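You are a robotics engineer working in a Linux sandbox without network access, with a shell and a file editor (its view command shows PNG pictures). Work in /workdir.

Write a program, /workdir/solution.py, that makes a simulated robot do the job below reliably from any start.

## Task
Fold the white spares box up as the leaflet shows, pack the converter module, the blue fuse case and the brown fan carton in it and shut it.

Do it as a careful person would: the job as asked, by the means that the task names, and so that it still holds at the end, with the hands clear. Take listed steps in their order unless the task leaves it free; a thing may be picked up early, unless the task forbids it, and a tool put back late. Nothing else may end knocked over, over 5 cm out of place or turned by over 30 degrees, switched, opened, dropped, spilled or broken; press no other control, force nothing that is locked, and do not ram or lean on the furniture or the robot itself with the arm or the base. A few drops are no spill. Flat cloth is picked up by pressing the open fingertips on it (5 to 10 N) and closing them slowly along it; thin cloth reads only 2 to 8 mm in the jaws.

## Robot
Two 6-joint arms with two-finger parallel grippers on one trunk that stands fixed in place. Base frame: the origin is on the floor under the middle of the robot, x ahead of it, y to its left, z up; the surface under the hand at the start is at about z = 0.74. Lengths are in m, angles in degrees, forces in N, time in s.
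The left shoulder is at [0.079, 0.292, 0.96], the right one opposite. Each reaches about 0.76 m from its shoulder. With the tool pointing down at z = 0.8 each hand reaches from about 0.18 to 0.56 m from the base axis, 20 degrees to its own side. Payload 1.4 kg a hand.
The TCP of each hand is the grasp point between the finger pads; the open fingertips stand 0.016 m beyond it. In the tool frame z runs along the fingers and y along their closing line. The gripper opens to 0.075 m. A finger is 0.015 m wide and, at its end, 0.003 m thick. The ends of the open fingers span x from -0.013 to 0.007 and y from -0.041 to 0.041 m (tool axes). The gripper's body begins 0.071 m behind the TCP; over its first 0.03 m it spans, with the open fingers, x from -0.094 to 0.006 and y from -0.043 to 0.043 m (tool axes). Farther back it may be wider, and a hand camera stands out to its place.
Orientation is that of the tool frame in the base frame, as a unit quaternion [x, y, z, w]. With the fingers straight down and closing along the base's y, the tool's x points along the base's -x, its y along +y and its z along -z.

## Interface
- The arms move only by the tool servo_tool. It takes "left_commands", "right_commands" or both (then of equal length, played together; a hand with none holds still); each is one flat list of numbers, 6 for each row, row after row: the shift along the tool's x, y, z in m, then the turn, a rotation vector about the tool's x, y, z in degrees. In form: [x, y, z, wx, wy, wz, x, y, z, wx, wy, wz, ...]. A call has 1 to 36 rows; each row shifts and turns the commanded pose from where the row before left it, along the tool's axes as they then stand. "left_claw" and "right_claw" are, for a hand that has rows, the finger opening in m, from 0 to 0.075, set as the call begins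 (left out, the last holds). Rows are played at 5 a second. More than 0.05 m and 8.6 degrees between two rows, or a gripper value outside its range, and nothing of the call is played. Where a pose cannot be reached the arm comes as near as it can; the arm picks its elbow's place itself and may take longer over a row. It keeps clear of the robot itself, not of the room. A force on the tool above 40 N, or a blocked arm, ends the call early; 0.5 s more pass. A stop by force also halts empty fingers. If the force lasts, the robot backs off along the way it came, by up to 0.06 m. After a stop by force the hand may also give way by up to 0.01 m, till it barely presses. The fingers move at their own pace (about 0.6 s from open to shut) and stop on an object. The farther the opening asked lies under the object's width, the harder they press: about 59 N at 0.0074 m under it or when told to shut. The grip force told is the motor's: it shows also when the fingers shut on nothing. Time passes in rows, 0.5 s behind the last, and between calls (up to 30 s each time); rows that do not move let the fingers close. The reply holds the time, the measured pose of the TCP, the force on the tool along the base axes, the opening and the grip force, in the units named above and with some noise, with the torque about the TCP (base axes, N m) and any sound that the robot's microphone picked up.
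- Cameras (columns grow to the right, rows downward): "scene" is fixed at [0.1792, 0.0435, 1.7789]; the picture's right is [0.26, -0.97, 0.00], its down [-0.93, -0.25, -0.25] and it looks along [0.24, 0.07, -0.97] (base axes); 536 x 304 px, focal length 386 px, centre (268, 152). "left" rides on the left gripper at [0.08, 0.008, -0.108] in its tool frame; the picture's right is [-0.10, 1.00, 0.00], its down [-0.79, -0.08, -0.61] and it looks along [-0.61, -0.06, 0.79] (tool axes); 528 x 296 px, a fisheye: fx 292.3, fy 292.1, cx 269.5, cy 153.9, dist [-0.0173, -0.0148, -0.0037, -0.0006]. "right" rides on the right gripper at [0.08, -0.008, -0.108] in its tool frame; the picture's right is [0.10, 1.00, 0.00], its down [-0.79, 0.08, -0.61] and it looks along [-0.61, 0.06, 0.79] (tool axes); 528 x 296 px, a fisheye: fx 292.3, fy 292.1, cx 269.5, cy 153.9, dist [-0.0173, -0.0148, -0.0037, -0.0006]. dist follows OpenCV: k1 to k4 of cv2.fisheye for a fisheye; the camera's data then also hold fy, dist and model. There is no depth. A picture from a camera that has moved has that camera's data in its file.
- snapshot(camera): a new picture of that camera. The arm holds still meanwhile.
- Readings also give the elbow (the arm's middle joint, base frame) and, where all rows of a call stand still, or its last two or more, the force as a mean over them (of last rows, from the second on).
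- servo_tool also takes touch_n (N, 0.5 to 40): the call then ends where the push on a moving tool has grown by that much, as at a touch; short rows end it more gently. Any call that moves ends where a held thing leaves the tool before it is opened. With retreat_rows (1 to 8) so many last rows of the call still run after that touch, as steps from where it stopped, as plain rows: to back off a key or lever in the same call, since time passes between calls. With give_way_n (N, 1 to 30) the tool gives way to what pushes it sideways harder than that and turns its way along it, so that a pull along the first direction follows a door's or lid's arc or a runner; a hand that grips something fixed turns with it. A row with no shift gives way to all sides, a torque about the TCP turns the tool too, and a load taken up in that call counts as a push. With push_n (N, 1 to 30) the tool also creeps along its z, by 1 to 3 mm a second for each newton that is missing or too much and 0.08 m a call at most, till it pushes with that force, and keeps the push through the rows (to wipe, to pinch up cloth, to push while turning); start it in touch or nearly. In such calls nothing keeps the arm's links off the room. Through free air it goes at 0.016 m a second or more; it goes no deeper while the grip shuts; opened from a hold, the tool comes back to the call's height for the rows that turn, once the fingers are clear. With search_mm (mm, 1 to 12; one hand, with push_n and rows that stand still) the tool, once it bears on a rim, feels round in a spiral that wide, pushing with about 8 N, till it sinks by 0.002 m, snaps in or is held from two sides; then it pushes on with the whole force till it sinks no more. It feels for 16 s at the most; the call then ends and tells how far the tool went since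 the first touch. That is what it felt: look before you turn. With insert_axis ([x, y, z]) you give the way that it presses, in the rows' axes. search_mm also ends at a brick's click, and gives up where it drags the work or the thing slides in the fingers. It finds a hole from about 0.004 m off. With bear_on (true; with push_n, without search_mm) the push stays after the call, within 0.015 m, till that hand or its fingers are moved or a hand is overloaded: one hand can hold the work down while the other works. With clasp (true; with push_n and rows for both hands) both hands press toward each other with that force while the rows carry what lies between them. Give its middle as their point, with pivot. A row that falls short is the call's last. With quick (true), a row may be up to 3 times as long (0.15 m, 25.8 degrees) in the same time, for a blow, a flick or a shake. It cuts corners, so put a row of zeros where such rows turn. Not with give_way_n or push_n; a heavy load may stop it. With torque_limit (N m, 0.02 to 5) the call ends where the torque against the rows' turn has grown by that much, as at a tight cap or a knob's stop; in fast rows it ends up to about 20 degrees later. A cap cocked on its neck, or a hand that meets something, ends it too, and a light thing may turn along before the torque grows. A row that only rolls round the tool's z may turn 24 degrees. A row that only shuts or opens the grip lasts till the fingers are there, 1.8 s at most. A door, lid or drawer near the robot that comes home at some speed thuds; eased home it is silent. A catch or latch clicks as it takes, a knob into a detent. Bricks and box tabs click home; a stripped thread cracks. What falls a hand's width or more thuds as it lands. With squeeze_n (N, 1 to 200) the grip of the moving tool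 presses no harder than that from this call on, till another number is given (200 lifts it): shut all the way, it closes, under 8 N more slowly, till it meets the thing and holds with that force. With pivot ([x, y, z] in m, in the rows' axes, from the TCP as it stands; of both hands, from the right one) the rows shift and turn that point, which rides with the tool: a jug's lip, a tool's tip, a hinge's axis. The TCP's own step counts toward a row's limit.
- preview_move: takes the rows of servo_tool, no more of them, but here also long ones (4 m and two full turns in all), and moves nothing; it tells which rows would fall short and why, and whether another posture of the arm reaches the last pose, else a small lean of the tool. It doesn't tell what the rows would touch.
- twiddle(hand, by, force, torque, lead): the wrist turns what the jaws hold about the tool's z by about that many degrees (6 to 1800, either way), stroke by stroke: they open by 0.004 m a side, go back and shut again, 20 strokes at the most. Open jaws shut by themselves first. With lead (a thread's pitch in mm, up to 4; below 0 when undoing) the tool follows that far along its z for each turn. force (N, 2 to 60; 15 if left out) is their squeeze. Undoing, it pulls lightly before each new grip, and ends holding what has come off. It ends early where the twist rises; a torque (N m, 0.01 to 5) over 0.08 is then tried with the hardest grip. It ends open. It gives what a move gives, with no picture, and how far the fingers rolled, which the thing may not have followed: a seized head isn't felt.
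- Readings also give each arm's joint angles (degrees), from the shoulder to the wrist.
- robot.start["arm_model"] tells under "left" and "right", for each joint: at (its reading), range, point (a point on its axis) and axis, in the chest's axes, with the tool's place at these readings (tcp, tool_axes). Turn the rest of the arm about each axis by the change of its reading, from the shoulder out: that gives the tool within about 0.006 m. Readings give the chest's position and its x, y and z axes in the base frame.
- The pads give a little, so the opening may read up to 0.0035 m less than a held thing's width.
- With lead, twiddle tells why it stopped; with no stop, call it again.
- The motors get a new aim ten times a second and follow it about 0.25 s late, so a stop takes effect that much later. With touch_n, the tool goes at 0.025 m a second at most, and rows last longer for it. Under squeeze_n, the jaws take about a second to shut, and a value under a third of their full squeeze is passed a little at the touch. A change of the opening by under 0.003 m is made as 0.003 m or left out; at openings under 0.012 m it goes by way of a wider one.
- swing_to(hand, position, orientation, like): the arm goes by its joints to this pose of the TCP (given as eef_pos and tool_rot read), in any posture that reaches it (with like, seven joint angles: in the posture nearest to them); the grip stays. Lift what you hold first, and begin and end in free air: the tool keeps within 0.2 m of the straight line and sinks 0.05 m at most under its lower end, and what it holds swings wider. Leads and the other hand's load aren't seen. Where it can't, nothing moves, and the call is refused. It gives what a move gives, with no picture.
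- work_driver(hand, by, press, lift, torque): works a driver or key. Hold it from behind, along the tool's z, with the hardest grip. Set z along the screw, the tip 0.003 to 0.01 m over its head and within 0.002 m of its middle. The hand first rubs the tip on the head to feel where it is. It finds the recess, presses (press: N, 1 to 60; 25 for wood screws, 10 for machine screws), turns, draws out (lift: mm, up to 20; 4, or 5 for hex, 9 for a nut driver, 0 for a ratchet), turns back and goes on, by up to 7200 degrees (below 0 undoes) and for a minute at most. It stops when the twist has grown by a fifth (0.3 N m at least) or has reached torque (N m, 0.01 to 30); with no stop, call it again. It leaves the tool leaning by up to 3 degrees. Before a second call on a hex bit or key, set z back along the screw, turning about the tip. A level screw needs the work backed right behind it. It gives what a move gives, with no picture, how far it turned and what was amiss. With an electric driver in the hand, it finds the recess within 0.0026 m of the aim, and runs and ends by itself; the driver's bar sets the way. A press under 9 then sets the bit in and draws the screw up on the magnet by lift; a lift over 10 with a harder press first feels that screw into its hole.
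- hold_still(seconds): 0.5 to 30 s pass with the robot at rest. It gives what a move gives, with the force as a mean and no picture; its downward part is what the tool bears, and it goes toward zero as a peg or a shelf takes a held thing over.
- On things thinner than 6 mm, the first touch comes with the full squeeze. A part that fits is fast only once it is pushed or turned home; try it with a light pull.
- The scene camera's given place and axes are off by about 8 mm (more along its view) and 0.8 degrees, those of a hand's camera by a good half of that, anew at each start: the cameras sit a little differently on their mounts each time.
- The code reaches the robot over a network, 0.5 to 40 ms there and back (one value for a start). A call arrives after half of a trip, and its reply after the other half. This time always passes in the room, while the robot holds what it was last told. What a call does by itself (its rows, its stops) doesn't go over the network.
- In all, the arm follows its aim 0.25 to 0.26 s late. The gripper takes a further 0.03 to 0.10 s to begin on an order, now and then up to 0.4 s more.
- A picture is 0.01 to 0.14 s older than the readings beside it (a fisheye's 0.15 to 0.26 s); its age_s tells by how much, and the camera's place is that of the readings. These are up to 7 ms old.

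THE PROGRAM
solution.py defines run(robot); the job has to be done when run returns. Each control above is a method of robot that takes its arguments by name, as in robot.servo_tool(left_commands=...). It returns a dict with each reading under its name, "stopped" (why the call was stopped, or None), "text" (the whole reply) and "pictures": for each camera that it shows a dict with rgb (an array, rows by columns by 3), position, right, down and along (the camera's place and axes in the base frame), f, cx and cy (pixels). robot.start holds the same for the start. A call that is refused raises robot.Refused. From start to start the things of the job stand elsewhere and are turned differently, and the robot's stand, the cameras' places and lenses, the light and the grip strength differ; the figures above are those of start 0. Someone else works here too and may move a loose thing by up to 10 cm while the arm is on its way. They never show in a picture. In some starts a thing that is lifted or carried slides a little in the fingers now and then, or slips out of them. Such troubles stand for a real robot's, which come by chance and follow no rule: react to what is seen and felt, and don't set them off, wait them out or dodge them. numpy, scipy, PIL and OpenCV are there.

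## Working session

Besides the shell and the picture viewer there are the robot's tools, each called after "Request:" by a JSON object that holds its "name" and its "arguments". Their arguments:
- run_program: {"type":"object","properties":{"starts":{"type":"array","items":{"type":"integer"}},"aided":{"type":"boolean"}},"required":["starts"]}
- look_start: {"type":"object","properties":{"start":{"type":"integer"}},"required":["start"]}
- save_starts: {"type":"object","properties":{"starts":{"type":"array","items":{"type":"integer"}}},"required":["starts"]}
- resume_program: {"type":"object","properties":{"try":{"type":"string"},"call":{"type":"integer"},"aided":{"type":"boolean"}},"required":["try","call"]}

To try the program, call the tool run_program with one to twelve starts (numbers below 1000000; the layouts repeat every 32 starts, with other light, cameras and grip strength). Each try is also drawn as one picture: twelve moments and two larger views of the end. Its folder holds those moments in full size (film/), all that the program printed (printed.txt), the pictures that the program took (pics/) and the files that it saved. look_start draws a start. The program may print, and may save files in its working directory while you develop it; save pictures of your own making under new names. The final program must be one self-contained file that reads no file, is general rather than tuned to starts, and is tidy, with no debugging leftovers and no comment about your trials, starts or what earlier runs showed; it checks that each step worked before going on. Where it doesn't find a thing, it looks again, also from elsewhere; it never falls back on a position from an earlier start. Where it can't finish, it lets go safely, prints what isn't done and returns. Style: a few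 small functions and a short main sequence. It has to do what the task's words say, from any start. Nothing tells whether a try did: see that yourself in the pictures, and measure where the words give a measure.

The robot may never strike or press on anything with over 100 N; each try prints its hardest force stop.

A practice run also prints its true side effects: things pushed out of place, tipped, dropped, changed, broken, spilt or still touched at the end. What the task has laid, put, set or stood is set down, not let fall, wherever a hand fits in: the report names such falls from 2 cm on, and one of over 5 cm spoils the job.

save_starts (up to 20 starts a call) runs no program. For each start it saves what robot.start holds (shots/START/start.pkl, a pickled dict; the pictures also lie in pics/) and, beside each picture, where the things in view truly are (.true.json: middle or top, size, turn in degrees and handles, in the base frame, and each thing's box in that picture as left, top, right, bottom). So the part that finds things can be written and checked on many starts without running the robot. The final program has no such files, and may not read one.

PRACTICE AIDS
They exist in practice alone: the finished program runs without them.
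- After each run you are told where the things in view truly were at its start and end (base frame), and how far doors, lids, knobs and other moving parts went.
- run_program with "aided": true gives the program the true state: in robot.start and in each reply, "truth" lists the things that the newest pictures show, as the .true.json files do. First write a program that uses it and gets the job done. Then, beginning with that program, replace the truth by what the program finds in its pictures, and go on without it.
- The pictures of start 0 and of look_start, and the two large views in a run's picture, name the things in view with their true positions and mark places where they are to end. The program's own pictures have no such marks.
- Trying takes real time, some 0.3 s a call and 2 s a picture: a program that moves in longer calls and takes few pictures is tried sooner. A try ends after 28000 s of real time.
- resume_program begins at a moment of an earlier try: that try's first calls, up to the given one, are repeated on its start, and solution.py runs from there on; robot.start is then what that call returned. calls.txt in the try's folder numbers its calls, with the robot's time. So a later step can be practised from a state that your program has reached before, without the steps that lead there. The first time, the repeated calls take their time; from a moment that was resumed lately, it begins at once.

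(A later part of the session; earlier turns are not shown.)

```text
truly, parts that move: white spares box right back ear turns from 90 (shut) to 0 (open) degrees: 0 at the start, -4.8 to 141 on the way, 89.5 at the end; white spares box right side turns from 90 (shut) to 0 (open) degrees: 0 at the start, 0 to 137 on the way, 89.5 at the end; white spares box right lid wing turns from 90 (shut) to 0 (open) degrees: 0 at the start, 0 to 160.8 on the way, 92 at the end; white spares box right front ear turns from 90 (shut) to 0 (open) degrees: -0 at the start, -4.8 to 141.6 on the way, 89.6 at the end; white spares box back wall turns from 90 (shut) to 0 (open) degrees: -0 at the start, -1.3 to 90.5 on the way, 87.6 at the end; white spares box lid turns from 90 (shut) to 0 (open) degrees: 0 at the start, -0.9 to 92 on the way, 91.8 at the end; white spares box front wall turns from 90 (shut) to 0 (open) degrees: -0 at the start, -1.7 to 91.6 on the way, 89.5 at the end; white spares box wall top turns from 90 (shut) to 0 (open) degrees: -0 at the start, -0.1 to 105.1 on the way, 90.6 at the end

start 87: the program ran to its end; ended at 2254 s after 1123 calls; force stops 4, the hardest at 40 N; side effects: none; picture: runs/119_start87/film.png
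truly, at the start (base frame, m): white spares box middle [0.319, 0.136, 0.741], turned 11.0 degrees; converter module middle [0.554, -0.202, 0.749], turned 172.0 degrees; white spares box inside top [0.319, 0.138, 0.743], turned 11.0 degrees; blue fuse case middle [0.376, -0.251, 0.749], turned 65.0 degrees; brown fan carton middle [0.294, -0.191, 0.749], turned -105.0 degrees; white spares box inner wall middle [0.352, -0.028, 0.741], turned to -0.0 degrees (shut 90.0, open 0.0); white spares box front wall middle [0.341, 0.03, 0.741], turned to -0.0 degrees (shut 90.0, open 0.0); white spares box wall top middle [0.347, 0.001, 0.741], turned to -0.0 degrees (shut 90.0, open 0.0); white spares box left side middle [0.194, 0.111, 0.741], turned to 0.0 degrees (shut 90.0, open 0.0); white spares box left front ear middle [0.215, 0.006, 0.741], turned to -0.0 degrees (shut 90.0, open 0.0); white spares box back wall middle [0.298, 0.243, 0.741], turned to -0.0 degrees (shut 90.0, open 0.0); white spares box right side middle [0.445, 0.162, 0.741], turned to 0.0 degrees (shut 90.0, open 0.0); white spares box right front ear middle [0.466, 0.056, 0.741], turned to -0.0 degrees (shut 90.0, open 0.0); white spares box left back ear middle [0.173, 0.217, 0.741], turned to 0.0 degrees (shut 90.0, open 0.0); white spares box right back ear middle [0.424, 0.267, 0.741], turned to 0.0 degrees (shut 90.0, open 0.0); white spares box lid middle [0.278, 0.344, 0.741], turned to -0.0 degrees (shut 90.0, open 0.0)
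truly, at the end (base frame, m): white spares box middle [0.395, 0.017, 0.741], turned -1.0 degrees; converter module middle [0.365, 0.048, 0.752], turned 179.0 degrees; white spares box inside top [0.395, 0.019, 0.743], turned -1.0 degrees; blue fuse case middle [0.363, -0.012, 0.752], turned -1.0 degrees; brown fan carton middle [0.443, 0.005, 0.752], turned 179.0 degrees; white spares box left front ear middle [0.321, -0.06, 0.768], turned to 89.6 degrees (shut 90.0, open 0.0); white spares box wall top middle [0.394, -0.062, 0.794], turned to 92.7 degrees (shut 90.0, open 0.0); white spares box lid flap middle [0.394, -0.053, 0.774], turned to 87.7 degrees (shut 90.0, open 0.0); white spares box left lid wing middle [0.3, 0.022, 0.775], turned to 94.8 degrees (shut 90.0, open 0.0); white spares box front wall middle [0.394, -0.065, 0.768], turned to 89.5 degrees (shut 90.0, open 0.0); white spares box left side middle [0.293, 0.018, 0.768], turned to 89.5 degrees (shut 90.0, open 0.0); white spares box inner wall middle [0.394, -0.058, 0.768], turned to 86.6 degrees (shut 90.0, open 0.0); white spares box lid middle [0.395, 0.024, 0.795], turned to 91.9 degrees (shut 90.0, open 0.0); white spares box left back ear middle [0.324, 0.097, 0.768], turned to 89.5 degrees (shut 90.0, open 0.0); white spares box back wall middle [0.396, 0.1, 0.768], turned to 87.6 degrees (shut 90.0, open 0.0); white spares box right lid wing middle [0.49, 0.019, 0.775], turned to 95.2 degrees (shut 90.0, open 0.0)
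truly, parts that move: white spares box inner wall turns from 90 (shut) to 0 (open) degrees: -0 at the start, -1.4 to 98.3 on the way, 86.6 at the end; white spares box front wall turns from 90 (shut) to 0 (open) degrees: -0 at the start, -1.1 to 91.5 on the way, 89.5 at the end; white spares box wall top turns from 90 (shut) to 0 (open) degrees: -0 at the start, -0.1 to 102 on the way, 92.7 at the end; white spares box left side turns from 90 (shut) to 0 (open) degrees: 0 at the start, 0 to 136.9 on the way, 89.5 at the end; white spares box left front ear turns from 90 (shut) to 0 (open) degrees: -0 at the start, -4.6 to 140.8 on the way, 89.6 at the end; white spares box back wall turns from 90 (shut) to 0 (open) degrees: -0 at the start, -1.3 to 90.5 on the way, 87.6 at the end; white spares box right side turns from 90 (shut) to 0 (open) degrees: 0 at the start, 0 to 137.4 on the way, 89.5 at the end; white spares box right front ear turns from 90 (shut) to 0 (open) degrees: -0 at the start, -5.7 to 141.2 on the way, 89.6 at the end

start 88: the program ran to its end; ended at 2274 s after 1098 calls; force stops 3, the hardest at 40 N; side effects: none; picture: runs/119_start88/film.png
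truly, at the start (base frame, m): white spares box middle [0.503, 0.115, 0.741], turned -21.0 degrees; converter module middle [0.59, -0.166, 0.749], turned 95.0 degrees; white spares box inside top [0.504, 0.117, 0.743], turned -21.0 degrees; blue fuse case middle [0.405, -0.268, 0.749], turned 91.0 degrees; brown fan carton middle [0.494, -0.149, 0.749], turned -38.0 degrees; white spares box left front ear middle [0.345, 0.062, 0.741], turned to -0.0 degrees (shut 90.0, open 0.0); white spares box left side middle [0.384, 0.162, 0.741], turned to 0.0 degrees (shut 90.0, open 0.0); white spares box front wall middle [0.464, 0.015, 0.741], turned to -0.0 degrees (shut 90.0, open 0.0); white spares box wall top middle [0.453, -0.013, 0.741], turned to -0.0 degrees (shut 90.0, open 0.0); white spares box inner wall middle [0.442, -0.041, 0.741], turned to -0.0 degrees (shut 90.0, open 0.0); white spares box left back ear middle [0.423, 0.262, 0.741], turned to 0.0 degrees (shut 90.0, open 0.0); white spares box back wall middle [0.543, 0.216, 0.741], turned to -0.0 degrees (shut 90.0, open 0.0); white spares box right front ear middle [0.583, -0.031, 0.741], turned to -0.0 degrees (shut 90.0, open 0.0); white spares box right side middle [0.623, 0.069, 0.741], turned to 0.0 degrees (shut 90.0, open 0.0); white spares box left lid wing middle [0.472, 0.358, 0.741], turned to 0.0 degrees (shut 90.0, open 0.0); white spares box lid middle [0.58, 0.312, 0.741], turned to 0.0 degrees (shut 90.0, open 0.0)
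truly, at the end (base frame, m): white spares box middle [0.426, 0.016, 0.741], turned -5.0 degrees; converter module middle [0.394, 0.052, 0.752], turned 175.0 degrees; white spares box inside top [0.426, 0.018, 0.743], turned -5.0 degrees; blue fuse case middle [0.391, -0.005, 0.752], turned -4.0 degrees; brown fan carton middle [0.472, 0.005, 0.752], turned -4.0 degrees; white spares box left front ear middle [0.348, -0.056, 0.768], turned to 89.6 degrees (shut 90.0, open 0.0); white spares box wall top middle [0.42, -0.062, 0.795], turned to 89.2 degrees (shut 90.0, open 0.0); white spares box lid flap middle [0.42, -0.054, 0.774], turned to 87.9 degrees (shut 90.0, open 0.0); white spares box left lid wing middle [0.33, 0.028, 0.775], turned to 92.0 degrees (shut 90.0, open 0.0); white spares box front wall middle [0.419, -0.065, 0.768], turned to 89.5 degrees (shut 90.0, open 0.0); white spares box inner wall middle [0.42, -0.058, 0.769], turned to 90.0 degrees (shut 90.0, open 0.0); white spares box left side middle [0.325, 0.025, 0.768], turned to 89.5 degrees (shut 90.0, open 0.0); white spares box lid middle [0.427, 0.024, 0.795], turned to 91.7 degrees (shut 90.0, open 0.0); white spares box left back ear middle [0.36, 0.1, 0.768], turned to 89.5 degrees (shut 90.0, open 0.0); white spares box back wall middle [0.433, 0.099, 0.768], turned to 87.6 degrees (shut 90.0, open 0.0); white spares box right lid wing middle [0.523, 0.012, 0.775], turned to 91.2 degrees (shut 90.0, open 0.0)
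truly, parts that move: white spares box left front ear turns from 90 (shut) to 0 (open) degrees: -0 at the start, -4.9 to 140.2 on the way, 89.6 at the end; white spares box left side turns from 90 (shut) to 0 (open) degrees: 0 at the start, 0 to 137 on the way, 89.5 at the end; white spares box front wall turns from 90 (shut) to 0 (open) degrees: -0 at the start, -1.5 to 91.5 on the way, 89.5 at the end; white spares box wall top turns from 90 (shut) to 0 (open) degrees: -0 at the start, -0.1 to 101.2 on the way, 89.2 at the end; white spares box inner wall turns from 90 (shut) to 0 (open) degrees: -0 at the start, -0.3 to 109.8 on the way, 90 at the end; white spares box left back ear turns from 90 (shut) to 0 (open) degrees: 0 at the start, -4.9 to 141.1 on the way, 89.5 at the end; white spares box back wall turns from 90 (shut) to 0 (open) degrees: -0 at the start, -1.4 to 90.5 on the way, 87.6 at the end; white spares box right front ear turns from 90 (shut) to 0 (open) degrees: -0 at the start, -6.2 to 141.2 on the way, 89.6 at the end

start 89: the program ran to its end; ended at 2455 s after 1200 calls; force stops 1, the hardest at 40 N; side effects: none; picture: runs/119_start89/film.png
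truly, at the start (base frame, m): white spares box middle [0.439, 0.118, 0.741], turned 20.0 degrees; converter module middle [0.328, -0.174, 0.749], turned -17.0 degrees; white spares box inside top [0.438, 0.12, 0.743], turned 20.0 degrees; blue fuse case middle [0.521, -0.123, 0.749], turned 72.0 degrees; brown fan carton middle [0.515, -0.277, 0.749], turned -137.0 degrees; white spares box left side middle [0.318, 0.076, 0.741], turned to 0.0 degrees (shut 90.0, open 0.0); white spares box left back ear middle [0.282, 0.177, 0.741], turned to 0.0 degrees (shut 90.0, open 0.0); white spares box back wall middle [0.403, 0.221, 0.741], turned to -0.0 degrees (shut 90.0, open 0.0); white spares box left front ear middle [0.354, -0.026, 0.741], turned to -0.0 degrees (shut 90.0, open 0.0); white spares box left lid wing middle [0.256, 0.282, 0.741], turned to 0.0 degrees (shut 90.0, open 0.0); white spares box lid middle [0.368, 0.318, 0.741], turned to 0.0 degrees (shut 90.0, open 0.0); white spares box front wall middle [0.475, 0.016, 0.741], turned to -0.0 degrees (shut 90.0, open 0.0); white spares box wall top middle [0.485, -0.012, 0.741], turned to -0.0 degrees (shut 90.0, open 0.0); white spares box inner wall middle [0.495, -0.039, 0.741], turned to -0.0 degrees (shut 90.0, open 0.0); white spares box right side middle [0.56, 0.161, 0.741], turned to 0.0 degrees (shut 90.0, open 0.0); white spares box right back ear middle [0.523, 0.263, 0.741], turned to 0.0 degrees (shut 90.0, open 0.0)
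truly, at the end (base frame, m): white spares box middle [0.335, -0.014, 0.741], turned 1.0 degrees; converter module middle [0.299, 0.015, 0.752], turned 2.0 degrees; white spares box inside top [0.335, -0.012, 0.743], turned 1.0 degrees; blue fuse case middle [0.305, -0.041, 0.752], turned 1.0 degrees; brown fan carton middle [0.389, -0.022, 0.752], turned -90.0 degrees; white spares box wall top middle [0.337, -0.092, 0.794], turned to 92.5 degrees (shut 90.0, open 0.0); white spares box left front ear middle [0.265, -0.094, 0.768], turned to 89.6 degrees (shut 90.0, open 0.0); white spares box front wall middle [0.337, -0.096, 0.768], turned to 89.5 degrees (shut 90.0, open 0.0); white spares box inner wall middle [0.337, -0.088, 0.768], turned to 86.7 degrees (shut 90.0, open 0.0); white spares box left side middle [0.234, -0.016, 0.768], turned to 89.8 degrees (shut 90.0, open 0.0); white spares box lid flap middle [0.334, 0.046, 0.944], turned to 39.8 degrees (shut 90.0, open 0.0); white spares box left lid wing middle [0.239, 0.06, 0.855], turned to 95.9 degrees (shut 90.0, open 0.0); white spares box lid middle [0.333, 0.082, 0.857], turned to 53.2 degrees (shut 90.0, open 0.0); white spares box left back ear middle [0.261, 0.064, 0.768], turned to 87.1 degrees (shut 90.0, open 0.0); white spares box right side middle [0.437, -0.012, 0.768], turned to 89.5 degrees (shut 90.0, open 0.0); white spares box right lid wing middle [0.431, 0.064, 0.855], turned to 88.1 degrees (shut 90.0, open 0.0)
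truly, parts that move: white spares box left side turns from 90 (shut) to 0 (open) degrees: 0 at the start, 0 to 138.3 on the way, 89.8 at the end; white spares box left back ear turns from 90 (shut) to 0 (open) degrees: 0 at the start, -7.6 to 141.5 on the way, 87.1 at the end; white spares box back wall turns from 90 (shut) to 0 (open) degrees: -0 at the start, -1.4 to 90.5 on the way, 51 at the end; white spares box left front ear turns from 90 (shut) to 0 (open) degrees: -0 at the start, -7.6 to 140.1 on the way, 89.6 at the end; white spares box left lid wing turns from 90 (shut) to 0 (open) degrees: 0 at the start, 0 to 161.9 on the way, 95.9 at the end; white spares box lid turns from 90 (shut) to 0 (open) degrees: 0 at the start, -0.5 to 87.8 on the way, 53.2 at the end; white spares box front wall turns from 90 (shut) to 0 (open) degrees: -0 at the start, -2 to 91.2 on the way, 89.5 at the end; white spares box wall top turns from 90 (shut) to 0 (open) degrees: -0 at the start, -0.1 to 108.8 on the way, 92.5 at the end

start 90: the program ran to its end; ended at 2337 s after 1153 calls; force stops 1, the hardest at 40 N; side effects: sp fan was dropped, not set down; brown fan carton was let fall 8 cm into its place; picture: runs/119_start90/film.png
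truly, at the start (base frame, m): white spares box middle [0.504, 0.171, 0.741], turned 45.0 degrees; converter module middle [0.642, -0.08, 0.749], turned 29.0 degrees; white spares box inside top [0.503, 0.172, 0.743], turned 45.0 degrees; blue fuse case middle [0.471, -0.202, 0.749], turned 39.0 degrees; brown fan carton middle [0.428, -0.052, 0.749], turned -120.0 degrees; white spares box left back ear middle [0.337, 0.157, 0.741], turned to 0.0 degrees (shut 90.0, open 0.0); white spares box back wall middle [0.427, 0.248, 0.741], turned to -0.0 degrees (shut 90.0, open 0.0); white spares box left lid wing middle [0.269, 0.24, 0.741], turned to 0.0 degrees (shut 90.0, open 0.0); white spares box left side middle [0.413, 0.08, 0.741], turned to 0.0 degrees (shut 90.0, open 0.0); white spares box lid middle [0.354, 0.321, 0.741], turned to -0.0 degrees (shut 90.0, open 0.0); white spares box left front ear middle [0.489, 0.005, 0.741], turned to -0.0 degrees (shut 90.0, open 0.0); white spares box lid flap middle [0.285, 0.39, 0.741], turned to 0.0 degrees (shut 90.0, open 0.0); white spares box right back ear middle [0.518, 0.338, 0.741], turned to 0.0 degrees (shut 90.0, open 0.0); white spares box front wall middle [0.58, 0.094, 0.741], turned to -0.0 degrees (shut 90.0, open 0.0); white spares box right lid wing middle [0.435, 0.406, 0.741], turned to 0.0 degrees (shut 90.0, open 0.0); white spares box right side middle [0.594, 0.262, 0.741], turned to 0.0 degrees (shut 90.0, open 0.0)
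truly, at the end (base frame, m): white spares box middle [0.416, 0.035, 0.741], turned -1.0 degrees; converter module middle [0.383, 0.069, 0.752], turned -2.0 degrees; white spares box inside top [0.416, 0.036, 0.743], turned -1.0 degrees; blue fuse case middle [0.378, 0.009, 0.752], turned -2.0 degrees; brown fan carton middle [0.46, 0.031, 0.752], turned 89.0 degrees; white spares box lid flap middle [0.422, 0.278, 0.884], turned to 57.9 degrees (shut 90.0, open 0.0); white spares box right lid wing middle [0.515, 0.21, 0.831], turned to 96.3 degrees (shut 90.0, open 0.0); white spares box lid middle [0.421, 0.223, 0.813], turned to 14.7 degrees (shut 90.0, open 0.0); white spares box left lid wing middle [0.326, 0.215, 0.831], turned to 96.7 degrees (shut 90.0, open 0.0); white spares box right back ear middle [0.491, 0.114, 0.768], turned to 84.4 degrees (shut 90.0, open 0.0); white spares box back wall middle [0.419, 0.14, 0.753], turned to 25.3 degrees (shut 90.0, open 0.0); white spares box left back ear middle [0.345, 0.118, 0.768], turned to 84.1 degrees (shut 90.0, open 0.0); white spares box right side middle [0.518, 0.032, 0.768], turned to 89.2 degrees (shut 90.0, open 0.0); white spares box left side middle [0.314, 0.037, 0.768], turned to 89.2 degrees (shut 90.0, open 0.0); white spares box wall top middle [0.414, -0.044, 0.794], turned to 90.6 degrees (shut 90.0, open 0.0); leaflet middle [0.84, 0.269, 0.873], turned -88.0 degrees
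truly, parts that move: white spares box left back ear turns from 90 (shut) to 0 (open) degrees: 0 at the start, -6.4 to 140.9 on the way, 84.1 at the end; white spares box back wall turns from 90 (shut) to 0 (open) degrees: -0 at the start, -1.2 to 60.8 on the way, 25.3 at the end; white spares box left lid wing turns from 90 (shut) to 0 (open) degrees: 0 at the start, 0 to 161.7 on the way, 96.7 at the end; white spares box left side turns from 90 (shut) to 0 (open) degrees: 0 at the start, 0 to 137.8 on the way, 89.2 at the end; white spares box lid turns from 90 (shut) to 0 (open) degrees: -0 at the start, -0.5 to 37.8 on the way, 14.7 at the end; white spares box left front ear turns from 90 (shut) to 0 (open) degrees: -0 at the start, -6.4 to 140.5 on the way, 89.6 at the end; white spares box lid flap turns from 90 (shut) to 0 (open) degrees: 0 at the start, 0 to 153 on the way, 57.9 at the end; white spares box right back ear turns from 90 (shut) to 0 (open) degrees: 0 at the start, -9.8 to 141.4 on the way, 84.4 at the end

start 91: the program ran to its end; ended at 2526 s after 1224 calls; force stops 3, the hardest at 40 N; side effects: none; picture: runs/119_start91/film.png
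truly, at the start (base frame, m): white spares box middle [0.342, 0.069, 0.741], turned 2.0 degrees; converter module middle [0.466, -0.216, 0.749], turned -91.0 degrees; white spares box inside top [0.342, 0.071, 0.743], turned 2.0 degrees; blue fuse case middle [0.348, -0.25, 0.749], turned -97.0 degrees; brown fan carton middle [0.544, -0.142, 0.749], turned -153.0 degrees; white spares box left side middle [0.214, 0.066, 0.741], turned to 0.0 degrees (shut 90.0, open 0.0); white spares box left front ear middle [0.217, -0.042, 0.741], turned to -0.0 degrees (shut 90.0, open 0.0); white spares box left back ear middle [0.212, 0.173, 0.741], turned to 0.0 degrees (shut 90.0, open 0.0); white spares box front wall middle [0.345, -0.039, 0.741], turned to -0.0 degrees (shut 90.0, open 0.0); white spares box back wall middle [0.34, 0.177, 0.741], turned to -0.0 degrees (shut 90.0, open 0.0); white spares box wall top middle [0.346, -0.069, 0.741], turned to -0.0 degrees (shut 90.0, open 0.0); white spares box inner wall middle [0.347, -0.098, 0.741], turned to -0.0 degrees (shut 90.0, open 0.0); white spares box right side middle [0.471, 0.073, 0.741], turned to 0.0 degrees (shut 90.0, open 0.0); white spares box left lid wing middle [0.219, 0.281, 0.741], turned to 0.0 degrees (shut 90.0, open 0.0); white spares box right front ear middle [0.473, -0.035, 0.741], turned to -0.0 degrees (shut 90.0, open 0.0); white spares box lid middle [0.337, 0.28, 0.741], turned to 0.0 degrees (shut 90.0, open 0.0)
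truly, at the end (base frame, m): white spares box middle [0.35, -0.031, 0.741], turned 8.0 degrees; converter module middle [0.32, -0.007, 0.752], turned -166.0 degrees; white spares box inside top [0.35, -0.029, 0.743], turned 8.0 degrees; blue fuse case middle [0.325, -0.063, 0.752], turned -171.0 degrees; brown fan carton middle [0.403, -0.035, 0.752], turned -173.0 degrees; white spares box left lid wing middle [0.242, 0.03, 0.855], turned to 88.6 degrees (shut 90.0, open 0.0); white spares box lid flap middle [0.341, 0.031, 0.946], turned to 32.9 degrees (shut 90.0, open 0.0); white spares box lid middle [0.336, 0.065, 0.857], turned to 53.2 degrees (shut 90.0, open 0.0); white spares box left side middle [0.25, -0.045, 0.768], turned to 90.3 degrees (shut 90.0, open 0.0); white spares box left back ear middle [0.267, 0.037, 0.768], turned to 87.5 degrees (shut 90.0, open 0.0); white spares box left front ear middle [0.29, -0.119, 0.768], turned to 89.6 degrees (shut 90.0, open 0.0); white spares box wall top middle [0.361, -0.108, 0.795], turned to 88.5 degrees (shut 90.0, open 0.0); white spares box back wall middle [0.335, 0.067, 0.762], turned to 50.7 degrees (shut 90.0, open 0.0); white spares box right lid wing middle [0.435, 0.059, 0.855], turned to 87.9 degrees (shut 90.0, open 0.0); white spares box inner wall middle [0.361, -0.105, 0.769], turned to 90.7 degrees (shut 90.0, open 0.0); white spares box front wall middle [0.362, -0.112, 0.768], turned to 89.5 degrees (shut 90.0, open 0.0)
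truly, parts that move: white spares box left side turns from 90 (shut) to 0 (open) degrees: 0 at the start, 0 to 137.9 on the way, 90.3 at the end; white spares box left front ear turns from 90 (shut) to 0 (open) degrees: -0 at the start, -6.8 to 140.8 on the way, 89.6 at the end; white spares box left back ear turns from 90 (shut) to 0 (open) degrees: 0 at the start, -6.7 to 141.2 on the way, 87.5 at the end; white spares box front wall turns from 90 (shut) to 0 (open) degrees: -0 at the start, -2.9 to 91.5 on the way, 89.5 at the end; white spares box back wall turns from 90 (shut) to 0 (open) degrees: -0 at the start, -1.5 to 90.5 on the way, 50.7 at the end; white spares box wall top turns from 90 (shut) to 0 (open) degrees: -0 at the start, -0.2 to 99.6 on the way, 88.5 at the end; white spares box inner wall turns from 90 (shut) to 0 (open) degrees: -0 at the start, -0 to 108.3 on the way, 90.7 at the end; white spares box right side turns from 90 (shut) to 0 (open) degrees: 0 at the start, 0 to 136.9 on the way, 89.2 at the end

start 92: the program ran to its end; ended at 2447 s after 1214 calls; force stops 1, the hardest at 40 N; side effects: none; picture: runs/119_start92/film.png
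truly, at the start (base frame, m): white spares box middle [0.388, 0.283, 0.741], turned -4.0 degrees; converter module middle [0.345, -0.077, 0.749], turned 110.0 degrees; white spares box inside top [0.388, 0.285, 0.743], turned -4.0 degrees; blue fuse case middle [0.237, -0.015, 0.749], turned -107.0 degrees; brown fan carton middle [0.449, -0.06, 0.749], turned 58.0 degrees; white spares box left side middle [0.26, 0.292, 0.741], turned to 0.0 degrees (shut 90.0, open 0.0); white spares box left front ear middle [0.253, 0.184, 0.741], turned to -0.0 degrees (shut 90.0, open 0.0); white spares box left back ear middle [0.267, 0.399, 0.741], turned to 0.0 degrees (shut 90.0, open 0.0); white spares box front wall middle [0.381, 0.175, 0.741], turned to -0.0 degrees (shut 90.0, open 0.0); white spares box back wall middle [0.395, 0.391, 0.741], turned to -0.0 degrees (shut 90.0, open 0.0); white spares box wall top middle [0.379, 0.145, 0.741], turned to -0.0 degrees (shut 90.0, open 0.0); white spares box inner wall middle [0.377, 0.116, 0.741], turned to -0.0 degrees (shut 90.0, open 0.0); white spares box left lid wing middle [0.285, 0.505, 0.741], turned to 0.0 degrees (shut 90.0, open 0.0); white spares box right side middle [0.516, 0.275, 0.741], turned to 0.0 degrees (shut 90.0, open 0.0); white spares box lid middle [0.402, 0.494, 0.741], turned to 0.0 degrees (shut 90.0, open 0.0); white spares box right front ear middle [0.509, 0.168, 0.741], turned to -0.0 degrees (shut 90.0, open 0.0)
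truly, at the end (base frame, m): white spares box middle [0.418, 0.047, 0.741], turned 1.0 degrees; converter module middle [0.385, 0.082, 0.752], turned 1.0 degrees; white spares box inside top [0.418, 0.049, 0.743], turned 1.0 degrees; blue fuse case middle [0.384, 0.021, 0.752], turned -179.0 degrees; brown fan carton middle [0.467, 0.038, 0.752], turned 91.0 degrees; white spares box left front ear middle [0.347, -0.032, 0.768], turned to 89.6 degrees (shut 90.0, open 0.0); white spares box wall top middle [0.419, -0.031, 0.795], turned to 89.6 degrees (shut 90.0, open 0.0); white spares box lid flap middle [0.419, -0.023, 0.774], turned to 87.8 degrees (shut 90.0, open 0.0); white spares box front wall middle [0.419, -0.035, 0.768], turned to 89.5 degrees (shut 90.0, open 0.0); white spares box left lid wing middle [0.322, 0.05, 0.775], turned to 91.6 degrees (shut 90.0, open 0.0); white spares box inner wall middle [0.419, -0.027, 0.768], turned to 89.6 degrees (shut 90.0, open 0.0); white spares box left side middle [0.317, 0.046, 0.768], turned to 89.5 degrees (shut 90.0, open 0.0); white spares box lid middle [0.418, 0.054, 0.795], turned to 91.9 degrees (shut 90.0, open 0.0); white spares box left back ear middle [0.345, 0.125, 0.768], turned to 89.5 degrees (shut 90.0, open 0.0); white spares box back wall middle [0.418, 0.13, 0.768], turned to 87.6 degrees (shut 90.0, open 0.0); white spares box right lid wing middle [0.515, 0.052, 0.775], turned to 90.1 degrees (shut 90.0, open 0.0)
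truly, parts that move: white spares box left side turns from 90 (shut) to 0 (open) degrees: 0 at the start, 0 to 137.2 on the way, 89.5 at the end; white spares box left front ear turns from 90 (shut) to 0 (open) degrees: -0 at the start, -5.2 to 140.3 on the way, 89.6 at the end; white spares box left back ear turns from 90 (shut) to 0 (open) degrees: 0 at the start, -5.2 to 140.9 on the way, 89.5 at the end; white spares box front wall turns from 90 (shut) to 0 (open) degrees: -0 at the start, -1 to 91.6 on the way, 89.5 at the end; white spares box back wall turns from 90 (shut) to 0 (open) degrees: -0 at the start, -1.4 to 90.5 on the way, 87.6 at the end; white spares box wall top turns from 90 (shut) to 0 (open) degrees: -0 at the start, -0.2 to 102.7 on the way, 89.6 at the end; white spares box inner wall turns from 90 (shut) to 0 (open) degrees: -0 at the start, -0.1 to 109.3 on the way, 89.6 at the end; white spares box left lid wing turns from 90 (shut) to 0 (open) degrees: 0 at the start, 0 to 154.4 on the way, 91.6 at the end

start 93: the program ran to its end; ended at 2152 s after 1047 calls; force stops 4, the hardest at 40 N; side effects: none; picture: runs/119_start93/film.png
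truly, at the start (base frame, m): white spares box middle [0.451, 0.137, 0.741], turned 9.0 degrees; converter module middle [0.517, -0.164, 0.749], turned -9.0 degrees; white spares box inside top [0.45, 0.139, 0.743], turned 9.0 degrees; blue fuse case middle [0.37, -0.132, 0.749], turned 54.0 degrees; brown fan carton middle [0.365, -0.274, 0.749], turned 164.0 degrees; white spares box left side middle [0.324, 0.117, 0.741], turned to 0.0 degrees (shut 90.0, open 0.0); white spares box left front ear middle [0.341, 0.011, 0.741], turned to -0.0 degrees (shut 90.0, open 0.0); white spares box left back ear middle [0.308, 0.223, 0.741], turned to 0.0 degrees (shut 90.0, open 0.0); white spares box front wall middle [0.467, 0.03, 0.741], turned to -0.0 degrees (shut 90.0, open 0.0); white spares box wall top middle [0.472, 0.0, 0.741], turned to -0.0 degrees (shut 90.0, open 0.0); white spares box back wall middle [0.434, 0.244, 0.741], turned to -0.0 degrees (shut 90.0, open 0.0); white spares box inner wall middle [0.476, -0.029, 0.741], turned to -0.0 degrees (shut 90.0, open 0.0); white spares box left lid wing middle [0.302, 0.331, 0.741], turned to 0.0 degrees (shut 90.0, open 0.0); white spares box right side middle [0.577, 0.157, 0.741], turned to 0.0 degrees (shut 90.0, open 0.0); white spares box lid middle [0.418, 0.346, 0.741], turned to 0.0 degrees (shut 90.0, open 0.0); white spares box right front ear middle [0.594, 0.05, 0.741], turned to -0.0 degrees (shut 90.0, open 0.0)
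truly, at the end (base frame, m): white spares box middle [0.427, 0.008, 0.741], turned -4.0 degrees; converter module middle [0.397, 0.043, 0.752], turned -5.0 degrees; white spares box inside top [0.428, 0.01, 0.743], turned -4.0 degrees; blue fuse case middle [0.389, -0.016, 0.752], turned -5.0 degrees; brown fan carton middle [0.475, -0.006, 0.752], turned 87.0 degrees; white spares box left front ear middle [0.349, -0.064, 0.768], turned to 89.6 degrees (shut 90.0, open 0.0); white spares box wall top middle [0.421, -0.07, 0.794], turned to 91.3 degrees (shut 90.0, open 0.0); white spares box lid flap middle [0.422, -0.062, 0.775], turned to 88.1 degrees (shut 90.0, open 0.0); white spares box front wall middle [0.421, -0.073, 0.768], turned to 89.5 degrees (shut 90.0, open 0.0); white spares box left lid wing middle [0.331, 0.019, 0.775], turned to 89.7 degrees (shut 90.0, open 0.0); white spares box inner wall middle [0.422, -0.066, 0.768], turned to 87.9 degrees (shut 90.0, open 0.0); white spares box left side middle [0.326, 0.016, 0.768], turned to 89.5 degrees (shut 90.0, open 0.0); white spares box lid middle [0.428, 0.016, 0.796], turned to 91.5 degrees (shut 90.0, open 0.0); white spares box left back ear middle [0.361, 0.092, 0.768], turned to 89.5 degrees (shut 90.0, open 0.0); white spares box back wall middle [0.434, 0.091, 0.768], turned to 87.6 degrees (shut 90.0, open 0.0); white spares box right lid wing middle [0.523, 0.005, 0.775], turned to 93.0 degrees (shut 90.0, open 0.0)
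truly, parts that move: white spares box left side turns from 90 (shut) to 0 (open) degrees: 0 at the start, 0 to 136.6 on the way, 89.5 at the end; white spares box left front ear turns from 90 (shut) to 0 (open) degrees: -0 at the start, -4 to 140.2 on the way, 89.6 at the end; white spares box left back ear turns from 90 (shut) to 0 (open) degrees: 0 at the start, -4 to 141.9 on the way, 89.5 at the end; white spares box front wall turns from 90 (shut) to 0 (open) degrees: -0 at the start, -2.1 to 91.7 on the way, 89.5 at the end; white spares box wall top turns from 90 (shut) to 0 (open) degrees: -0 at the start, -0.1 to 107.2 on the way, 91.3 at the end; white spares box back wall turns from 90 (shut) to 0 (open) degrees: -0 at the start, -1.3 to 90.5 on the way, 87.6 at the end; white spares box inner wall turns from 90 (shut) to 0 (open) degrees: -0 at the start, -0.3 to 109.3 on the way, 87.9 at the end; white spares box left lid wing turns from 90 (shut) to 0 (open) degrees: 0 at the start, 0 to 150.8 on the way, 89.7 at the end

start 94: the program ran to its end; ended at 1635 s after 849 calls; force stops 4, the hardest at 40 N; side effects: none; picture: runs/119_start94/film.png
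truly, at the start (base frame, m): white spares box middle [0.404, 0.052, 0.741], turned 0.0 degrees; converter module middle [0.248, -0.262, 0.749], turned 104.0 degrees; white spares box inside top [0.404, 0.054, 0.743], turned 0.0 degrees; blue fuse case middle [0.411, -0.253, 0.749], turned -144.0 degrees; brown fan carton middle [0.503, -0.306, 0.749], turned -115.0 degrees; white spares box left side middle [0.276, 0.051, 0.741], turned to 0.0 degrees (shut 90.0, open 0.0); white spares box left back ear middle [0.276, 0.159, 0.741], turned to 0.0 degrees (shut 90.0, open 0.0); white spares box back wall middle [0.404, 0.16, 0.741], turned to -0.0 degrees (shut 90.0, open 0.0); white spares box left front ear middle [0.277, -0.056, 0.741], turned to -0.0 degrees (shut 90.0, open 0.0); white spares box front wall middle [0.405, -0.056, 0.741], turned to -0.0 degrees (shut 90.0, open 0.0); white spares box wall top middle [0.405, -0.086, 0.741], turned to -0.0 degrees (shut 90.0, open 0.0); white spares box left lid wing middle [0.285, 0.266, 0.741], turned to 0.0 degrees (shut 90.0, open 0.0); white spares box lid middle [0.403, 0.263, 0.741], turned to 0.0 degrees (shut 90.0, open 0.0); white spares box right side middle [0.533, 0.053, 0.741], turned to 0.0 degrees (shut 90.0, open 0.0); white spares box inner wall middle [0.406, -0.115, 0.741], turned to -0.0 degrees (shut 90.0, open 0.0); white spares box right back ear middle [0.532, 0.161, 0.741], turned to 0.0 degrees (shut 90.0, open 0.0)
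truly, at the end (base frame, m): white spares box middle [0.403, 0.196, 0.741], turned 3.0 degrees; converter module middle [0.248, -0.262, 0.749], turned 104.0 degrees; white spares box inside top [0.403, 0.198, 0.743], turned 3.0 degrees; blue fuse case middle [0.411, -0.253, 0.749], turned -144.0 degrees; brown fan carton middle [0.503, -0.306, 0.749], turned -115.0 degrees; white spares box left side middle [0.298, 0.192, 0.768], turned to 82.5 degrees (shut 90.0, open 0.0); white spares box left back ear middle [0.323, 0.274, 0.772], turned to 83.6 degrees (shut 90.0, open 0.0); white spares box left front ear middle [0.33, 0.112, 0.772], turned to 83.5 degrees (shut 90.0, open 0.0); white spares box inner wall middle [0.407, 0.108, 0.798], turned to 64.9 degrees (shut 90.0, open 0.0); white spares box wall top middle [0.408, 0.083, 0.787], turned to 46.3 degrees (shut 90.0, open 0.0); white spares box front wall middle [0.407, 0.099, 0.763], turned to 52.0 degrees (shut 90.0, open 0.0); white spares box back wall middle [0.398, 0.305, 0.742], turned to 0.1 degrees (shut 90.0, open 0.0); white spares box right back ear middle [0.475, 0.281, 0.772], turned to 83.3 degrees (shut 90.0, open 0.0); white spares box right front ear middle [0.482, 0.119, 0.772], turned to 84.6 degrees (shut 90.0, open 0.0); white spares box right side middle [0.508, 0.201, 0.768], turned to 82.1 degrees (shut 90.0, open 0.0); white spares box left lid wing middle [0.276, 0.406, 0.742], turned to 0.0 degrees (shut 90.0, open 0.0)
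truly, parts that move: white spares box left side turns from 90 (shut) to 0 (open) degrees: 0 at the start, 0 to 136.7 on the way, 82.5 at the end; white spares box left back ear turns from 90 (shut) to 0 (open) degrees: 0 at the start, -4.2 to 141.8 on the way, 83.6 at the end; white spares box back wall turns from 90 (shut) to 0 (open) degrees: -0 at the start, -0.8 to 0.7 on the way, 0.1 at the end; white spares box left front ear turns from 90 (shut) to 0 (open) degrees: -0 at the start, -4.3 to 139.8 on the way, 83.5 at the end; white spares box front wall turns from 90 (shut) to 0 (open) degrees: -0 at the start, -2.6 to 91.5 on the way, 52 at the end; white spares box wall top turns from 90 (shut) to 0 (open) degrees: -0 at the start, -0.1 to 80.3 on the way, 46.3 at the end; white spares box left lid wing turns from 90 (shut) to 0 (open) degrees: 0 at the start, 0 to 0 on the way, 0 at the end; white spares box lid turns from 90 (shut) to 0 (open) degrees: 0 at the start, -0.2 to 0.2 on the way, -0.2 at the end

start 95: the program ran to its end; ended at 2682 s after 1299 calls; force stops 3, the hardest at 40 N; side effects: none; picture: runs/119_start95/film.png
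truly, at the start (base frame, m): white spares box middle [0.478, 0.194, 0.741], turned 30.0 degrees; converter module middle [0.492, -0.246, 0.749], turned -61.0 degrees; white spares box inside top [0.477, 0.196, 0.743], turned 30.0 degrees; blue fuse case middle [0.343, -0.145, 0.749], turned 80.0 degrees; brown fan carton middle [0.555, -0.076, 0.749], turned -117.0 degrees; white spares box left side middle [0.366, 0.131, 0.741], turned to 0.0 degrees (shut 90.0, open 0.0); white spares box left back ear middle [0.313, 0.224, 0.741], turned to 0.0 degrees (shut 90.0, open 0.0); white spares box left front ear middle [0.42, 0.037, 0.741], turned to -0.0 degrees (shut 90.0, open 0.0); white spares box left lid wing middle [0.27, 0.323, 0.741], turned to 0.0 degrees (shut 90.0, open 0.0); white spares box back wall middle [0.424, 0.288, 0.741], turned to -0.0 degrees (shut 90.0, open 0.0); white spares box front wall middle [0.531, 0.1, 0.741], turned to -0.0 degrees (shut 90.0, open 0.0); white spares box inner wall middle [0.56, 0.048, 0.741], turned to -0.0 degrees (shut 90.0, open 0.0); white spares box wall top middle [0.546, 0.074, 0.741], turned to -0.0 degrees (shut 90.0, open 0.0); white spares box lid middle [0.373, 0.378, 0.741], turned to -0.0 degrees (shut 90.0, open 0.0)
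truly, at the end (base frame, m): white spares box middle [0.424, 0.023, 0.741], turned -2.0 degrees; converter module middle [0.391, 0.059, 0.752], turned -2.0 degrees; white spares box inside top [0.424, 0.024, 0.743], turned -2.0 degrees; blue fuse case middle [0.389, -0.002, 0.752], turned -2.0 degrees; brown fan carton middle [0.47, 0.011, 0.752], turned -91.0 degrees; white spares box left front ear middle [0.349, -0.054, 0.768], turned to 89.6 degrees (shut 90.0, open 0.0); white spares box wall top middle [0.422, -0.056, 0.795], turned to 90.1 degrees (shut 90.0, open 0.0); white spares box lid flap middle [0.422, -0.048, 0.775], turned to 88.0 degrees (shut 90.0, open 0.0); white spares box left lid wing middle [0.328, 0.029, 0.775], turned to 91.9 degrees (shut 90.0, open 0.0); white spares box front wall middle [0.422, -0.059, 0.768], turned to 89.5 degrees (shut 90.0, open 0.0); white spares box inner wall middle [0.422, -0.052, 0.768], turned to 89.1 degrees (shut 90.0, open 0.0); white spares box left side middle [0.322, 0.026, 0.768], turned to 89.5 degrees (shut 90.0, open 0.0); white spares box lid middle [0.424, 0.03, 0.796], turned to 91.6 degrees (shut 90.0, open 0.0); white spares box left back ear middle [0.354, 0.103, 0.768], turned to 89.5 degrees (shut 90.0, open 0.0); white spares box back wall middle [0.426, 0.105, 0.768], turned to 87.6 degrees (shut 90.0, open 0.0); white spares box right lid wing middle [0.521, 0.023, 0.775], turned to 91.4 degrees (shut 90.0, open 0.0)
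truly, parts that move: white spares box left side turns from 90 (shut) to 0 (open) degrees: 0 at the start, 0 to 136.6 on the way, 89.5 at the end; white spares box left back ear turns from 90 (shut) to 0 (open) degrees: 0 at the start, -4.1 to 141.3 on the way, 89.5 at the end; white spares box left front ear turns from 90 (shut) to 0 (open) degrees: -0 at the start, -4.1 to 140.5 on the way, 89.6 at the end; white spares box left lid wing turns from 90 (shut) to 0 (open) degrees: 0 at the start, 0 to 154.4 on the way, 91.9 at the end; white spares box back wall turns from 90 (shut) to 0 (open) degrees: -0 at the start, -1.3 to 90.5 on the way, 87.6 at the end; white spares box front wall turns from 90 (shut) to 0 (open) degrees: -0 at the start, -1 to 91.8 on the way, 89.5 at the end; white spares box inner wall turns from 90 (shut) to 0 (open) degrees: -0 at the start, -0.1 to 109.6 on the way, 89.1 at the end; white spares box wall top turns from 90 (shut) to 0 (open) degrees: -0 at the start, -0.2 to 104.3 on the way, 90.1 at the end
```

```bash
cd /workdir; python dev/sm.py 119 2>&1 | head -150
```

```text
119_start70 
 #29 survey t=60 S T S T S S Dbr Dco 
 #113 make_room t=198 sR:18 28 34 179!F40(fold_up,ratchet) 61 81 T S S sL:18 25 282!F40(ratchet) 27 38 73 81 
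 #352 fold_sides t=678 S S ebR:84 efR:84 ebL:84 efL:84 
 #438 fold_ears t=948 S S iw:9 
 #566 crease_top t=1120 568MISS 573MISS 
 #613 raise_front t=1188 623!left(follow) 627!left(follow) 
 #629 roll_over t=1206 630!left(pinch_home) 
 #640 pinch_home t=1234 
 #648 front_stands=False t=1247 650MISS 654MISS 
 #684 raise_front t=1304 
 #698 roll_over t=1316 
 #708 pinch_home t=1343 
 #712 front_stands=False t=1353 714MISS 
 #746 raise_front t=1409 758!left(follow) 
 #761 roll_over t=1424 
 #771 pinch_home t=1450 
 #779 front_stands=False t=1463 
 #811 raise_front t=1515 821!left(follow) 825!left(follow) 
 #827 roll_over t=1532 
 #837 pinch_home t=1558 
 #845 front_stands=False t=1571 TROUBLE the front wall's tabs don't catch
119_start85 
 #29 survey t=62 S T S 
 #61 make_room t=110 74!F40(fold_up,ratchet) sR:10 15 21 125!F40(ratchet) 32 72 82 S S 210!F40(ratchet) sL:16 26 248!F40(ratchet) 30 32 S 293!F40(ratchet) 36 74 334!F40(overfold) 74 S S 82 
 #389 fold_sides t=764 S ebR:84 efR:81 ebL:84 efL:84 
 #469 fold_ears t=1024 S S iw:8/2@503 
 #590 crease_top t=1189 
 #633 raise_front t=1247 647!left(follow) 
 #648 roll_over t=1262 655 HEARD click, click 
 #658 pinch_home t=1289 
 #666 front_stands=True t=1302 
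 #684 press_roll t=1348 
 #686 front_stands=True t=1351 
 #686 fold_front t=1351 C wR:11 11 738!F40(ratchet) 12 756!F40(ratchet) 24 34 73 95 C wL:16 25 32 36 73 97 C fl:15 27 36 73 91 
 #1048 crease_lid t=2148 bw:27 
 #1072 raise_lid t=2215 
 #1138 pack_parts t=2311 
 #1171 swing_lid_over t=2366 
 #1188 tuck_flap t=2383 
 #1191 press_lid t=2418 
 #1196 lid_is_shut=True t=2429 
 #1196 shut_lid t=2429
119_start86 
 #29 survey t=62 S T T S T T S T T S T S T S T S 
 #187 make_room t=342 T S sR:11 18 25 29 35 S 314!F40(ratchet) 69 336!F40(overfold) 69 S S 82 S S sL:15 22 26 472!F40(ratchet) 31 493!F40(fold_up,ratchet) 35 S 73 82 
 #553 fold_sides t=1071 S S ebR:84 efR:84 ebL:84 efL:84 
 #645 fold_ears t=1345 S S iw:7/1@679 
 #767 crease_top t=1509 
 #809 raise_front t=1566 
 #823 roll_over t=1580 828 HEARD click, click 
 #831 pinch_home t=1600 
 #835 front_stands=True t=1610 
 #853 press_roll t=1655 
 #855 front_stands=True t=1659 
 #855 fold_front t=1659 C wR:17 27 36 74 97 C wL:18 25 1016!F40(ratchet) 34 73 92 fl:19 30 37 74 91 
 #1161 crease_lid t=2310 bw:25 
 #1185 raise_lid t=2378 
 #1250 pack_parts t=2472 
 #1287 swing_lid_over t=2529 
 #1305 tuck_flap t=2547 
 #1308 press_lid t=2582 
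 #1313 lid_is_shut=True t=2594 
 #1313 shut_lid t=2594
119_start87 14MISS 
 #31 survey t=68 T S T S 
 #72 make_room t=131 sR:11 97!F40(ratchet) 22 115!F40(ratchet) 32 137!blk(ratchet) 72 S 82 S T S sL:17 26 29 32 73 82 
 #318 fold_sides t=648 S ebR:84 efR:84 ebL:84 efL:84 
 #403 fold_ears t=912 S S iw:-1 9/2@451 
 #541 crease_top t=1095 
 #579 raise_front t=1149 592!left(follow) 592 HEARD click, click 
 #594 roll_over t=1163 
 #599 pinch_home t=1171 
 #607 front_stands=True t=1184 
 #625 press_roll t=1229 
 #627 front_stands=True t=1232 
 #627 fold_front t=1232 C wR:18 664!F40(ratchet) 29 42 701!F40(ratchet) 62 90 100 C wL:13/17@790 25 30 32 74 95 fl:16/20@904 32 73 91 
 #967 crease_lid t=1956 bw:25/20@991 
 #991 raise_lid t=2024 
 #1064 pack_parts t=2136 
 #1098 swing_lid_over t=2190 
 #1115 tuck_flap t=2207 
 #1118 press_lid t=2243 
 #1123 lid_is_shut=True t=2254 
 #1123 shut_lid t=2254
119_start88 
 #29 survey t=66 S T T S 
 #82 make_room t=155 sR:10 17 25 36 S 74 82 S sL:18 235!F40(ratchet) 24 29 31 290!F40(ratchet) 33 72 82 
 #339 fold_sides t=720 S ebR:84 efR:84 ebL:84 efL:84 
 #420 fold_ears t=983 S S iw:9/4@452 
 #539 crease_top t=1147 
 #580 raise_front t=1203 592!left(follow) 593!left() 
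 #595 roll_over t=1218 
 #605 pinch_home t=1244 
 #612 front_stands=True t=1256 619 HEARD click, click 
 #630 press_roll t=1301 
 #632 front_stands=True t=1305 
 #632 fold_front t=1305 C wR:16 668!F40(ratchet) 27 35 74 97 C wL:21 27 33 37 75 93 fl:15/19@875 31 73 90 
 #932 crease_lid t=1968 bw:28/24@955 
 #955 raise_lid t=2034 Dco 
 #1036 pack_parts t=2153 
 #1070 swing_lid_over t=2208 
 #1090 tuck_flap t=2228 
 #1093 press_lid t=2263 
 #1098 lid_is_shut=True t=2274 
 #1098 shut_lid t=2274
119_start89 
 #29 survey t=64 S T S T S 
 #83 make_room t=146 sR:14 22 29 148!F40(fold_up,ratchet) 34 S 73 83 S S sL:17 32 35 72 82 
 #320 fold_sides t=625 S ebR:84 efR:85 ebL:84 efL:84 
 #403 fold_ears t=889 S iw:7/1@426 
 #515 crease_top t=1042 
 #553 raise_front t=1096 
 #567 roll_over t=1110 574 HEARD click, click 
 #577 pinch_home t=1136 
 #581 front_stands=True t=1145 
 #599 press_roll t=1190 
 #601 front_stands=True t=1194 
 #601 fold_front t=1194 C wR:18 29 35 73 99 C wL:0/17@738 29 41 73 97 fl:12/17@832 30 74 91 
 #887 crease_lid t=1824 bw:25 
 #912 raise_lid t=1892 Dco 972!left(put_in,travel) 
 #980 pack_parts t=1995 
 #1016 swing_lid_over t=2051 
 #1033 tuck_flap t=2068 
 #1036 press_lid t=2104 
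 #1047 lid_is_shut=False t=2129 1049MISS 1052MISS 1056MISS 
 #1089 swing_lid_over t=2208 
 #1105 tuck_flap t=2225 
 #1108 press_lid t=2260 
 #1119 lid_is_shut=False t=2285 1121MISS 1124MISS 1128MISS 1162MISS 1164MISS 1166MISS 
 #1170 swing_lid_over t=2378 
 #1186 tuck_flap t=2395 
 #1189 press_lid t=2430 1196MISS 
 #1200 lid_is_shut=False t=2455 TROUBLE the lid doesn't stay shut
119_start90 
 #29 survey t=62 S S T S T S T S Dbr Dco 
 #130 make_room t=229 sR:12 22 29 S 36 74 S 83 S sL:11 297!F40(ratchet) 20 25 36 73 82 
 #384 fold_sides t=771 S ebR:84 efR:82 ebL:84 efL:84 
 #466 fold_ears t=1032 S S iw:7/1@498 
 #589 crease_top t=1197 
 #629 raise_front t=1252 
 #643 roll_over t=1266 649 HEARD click, click 
 #652 pinch_home t=1289 
 #656 front_stands=True t=1298 
 #676 press_roll t=1345 
 #678 front_stands=True t=1348 
 #678 fold_front t=1348 C wR:18 28 36 70 100 C wL:18 26 31 34 38 74 97 C fl:21 31 74 92 
 #1017 crease_lid t=2063 bw:25 
 #1040 raise_lid t=2129 1096!left(put_in,travel) TROUBLE the brown fan carton is not to be found
119_start91 
```

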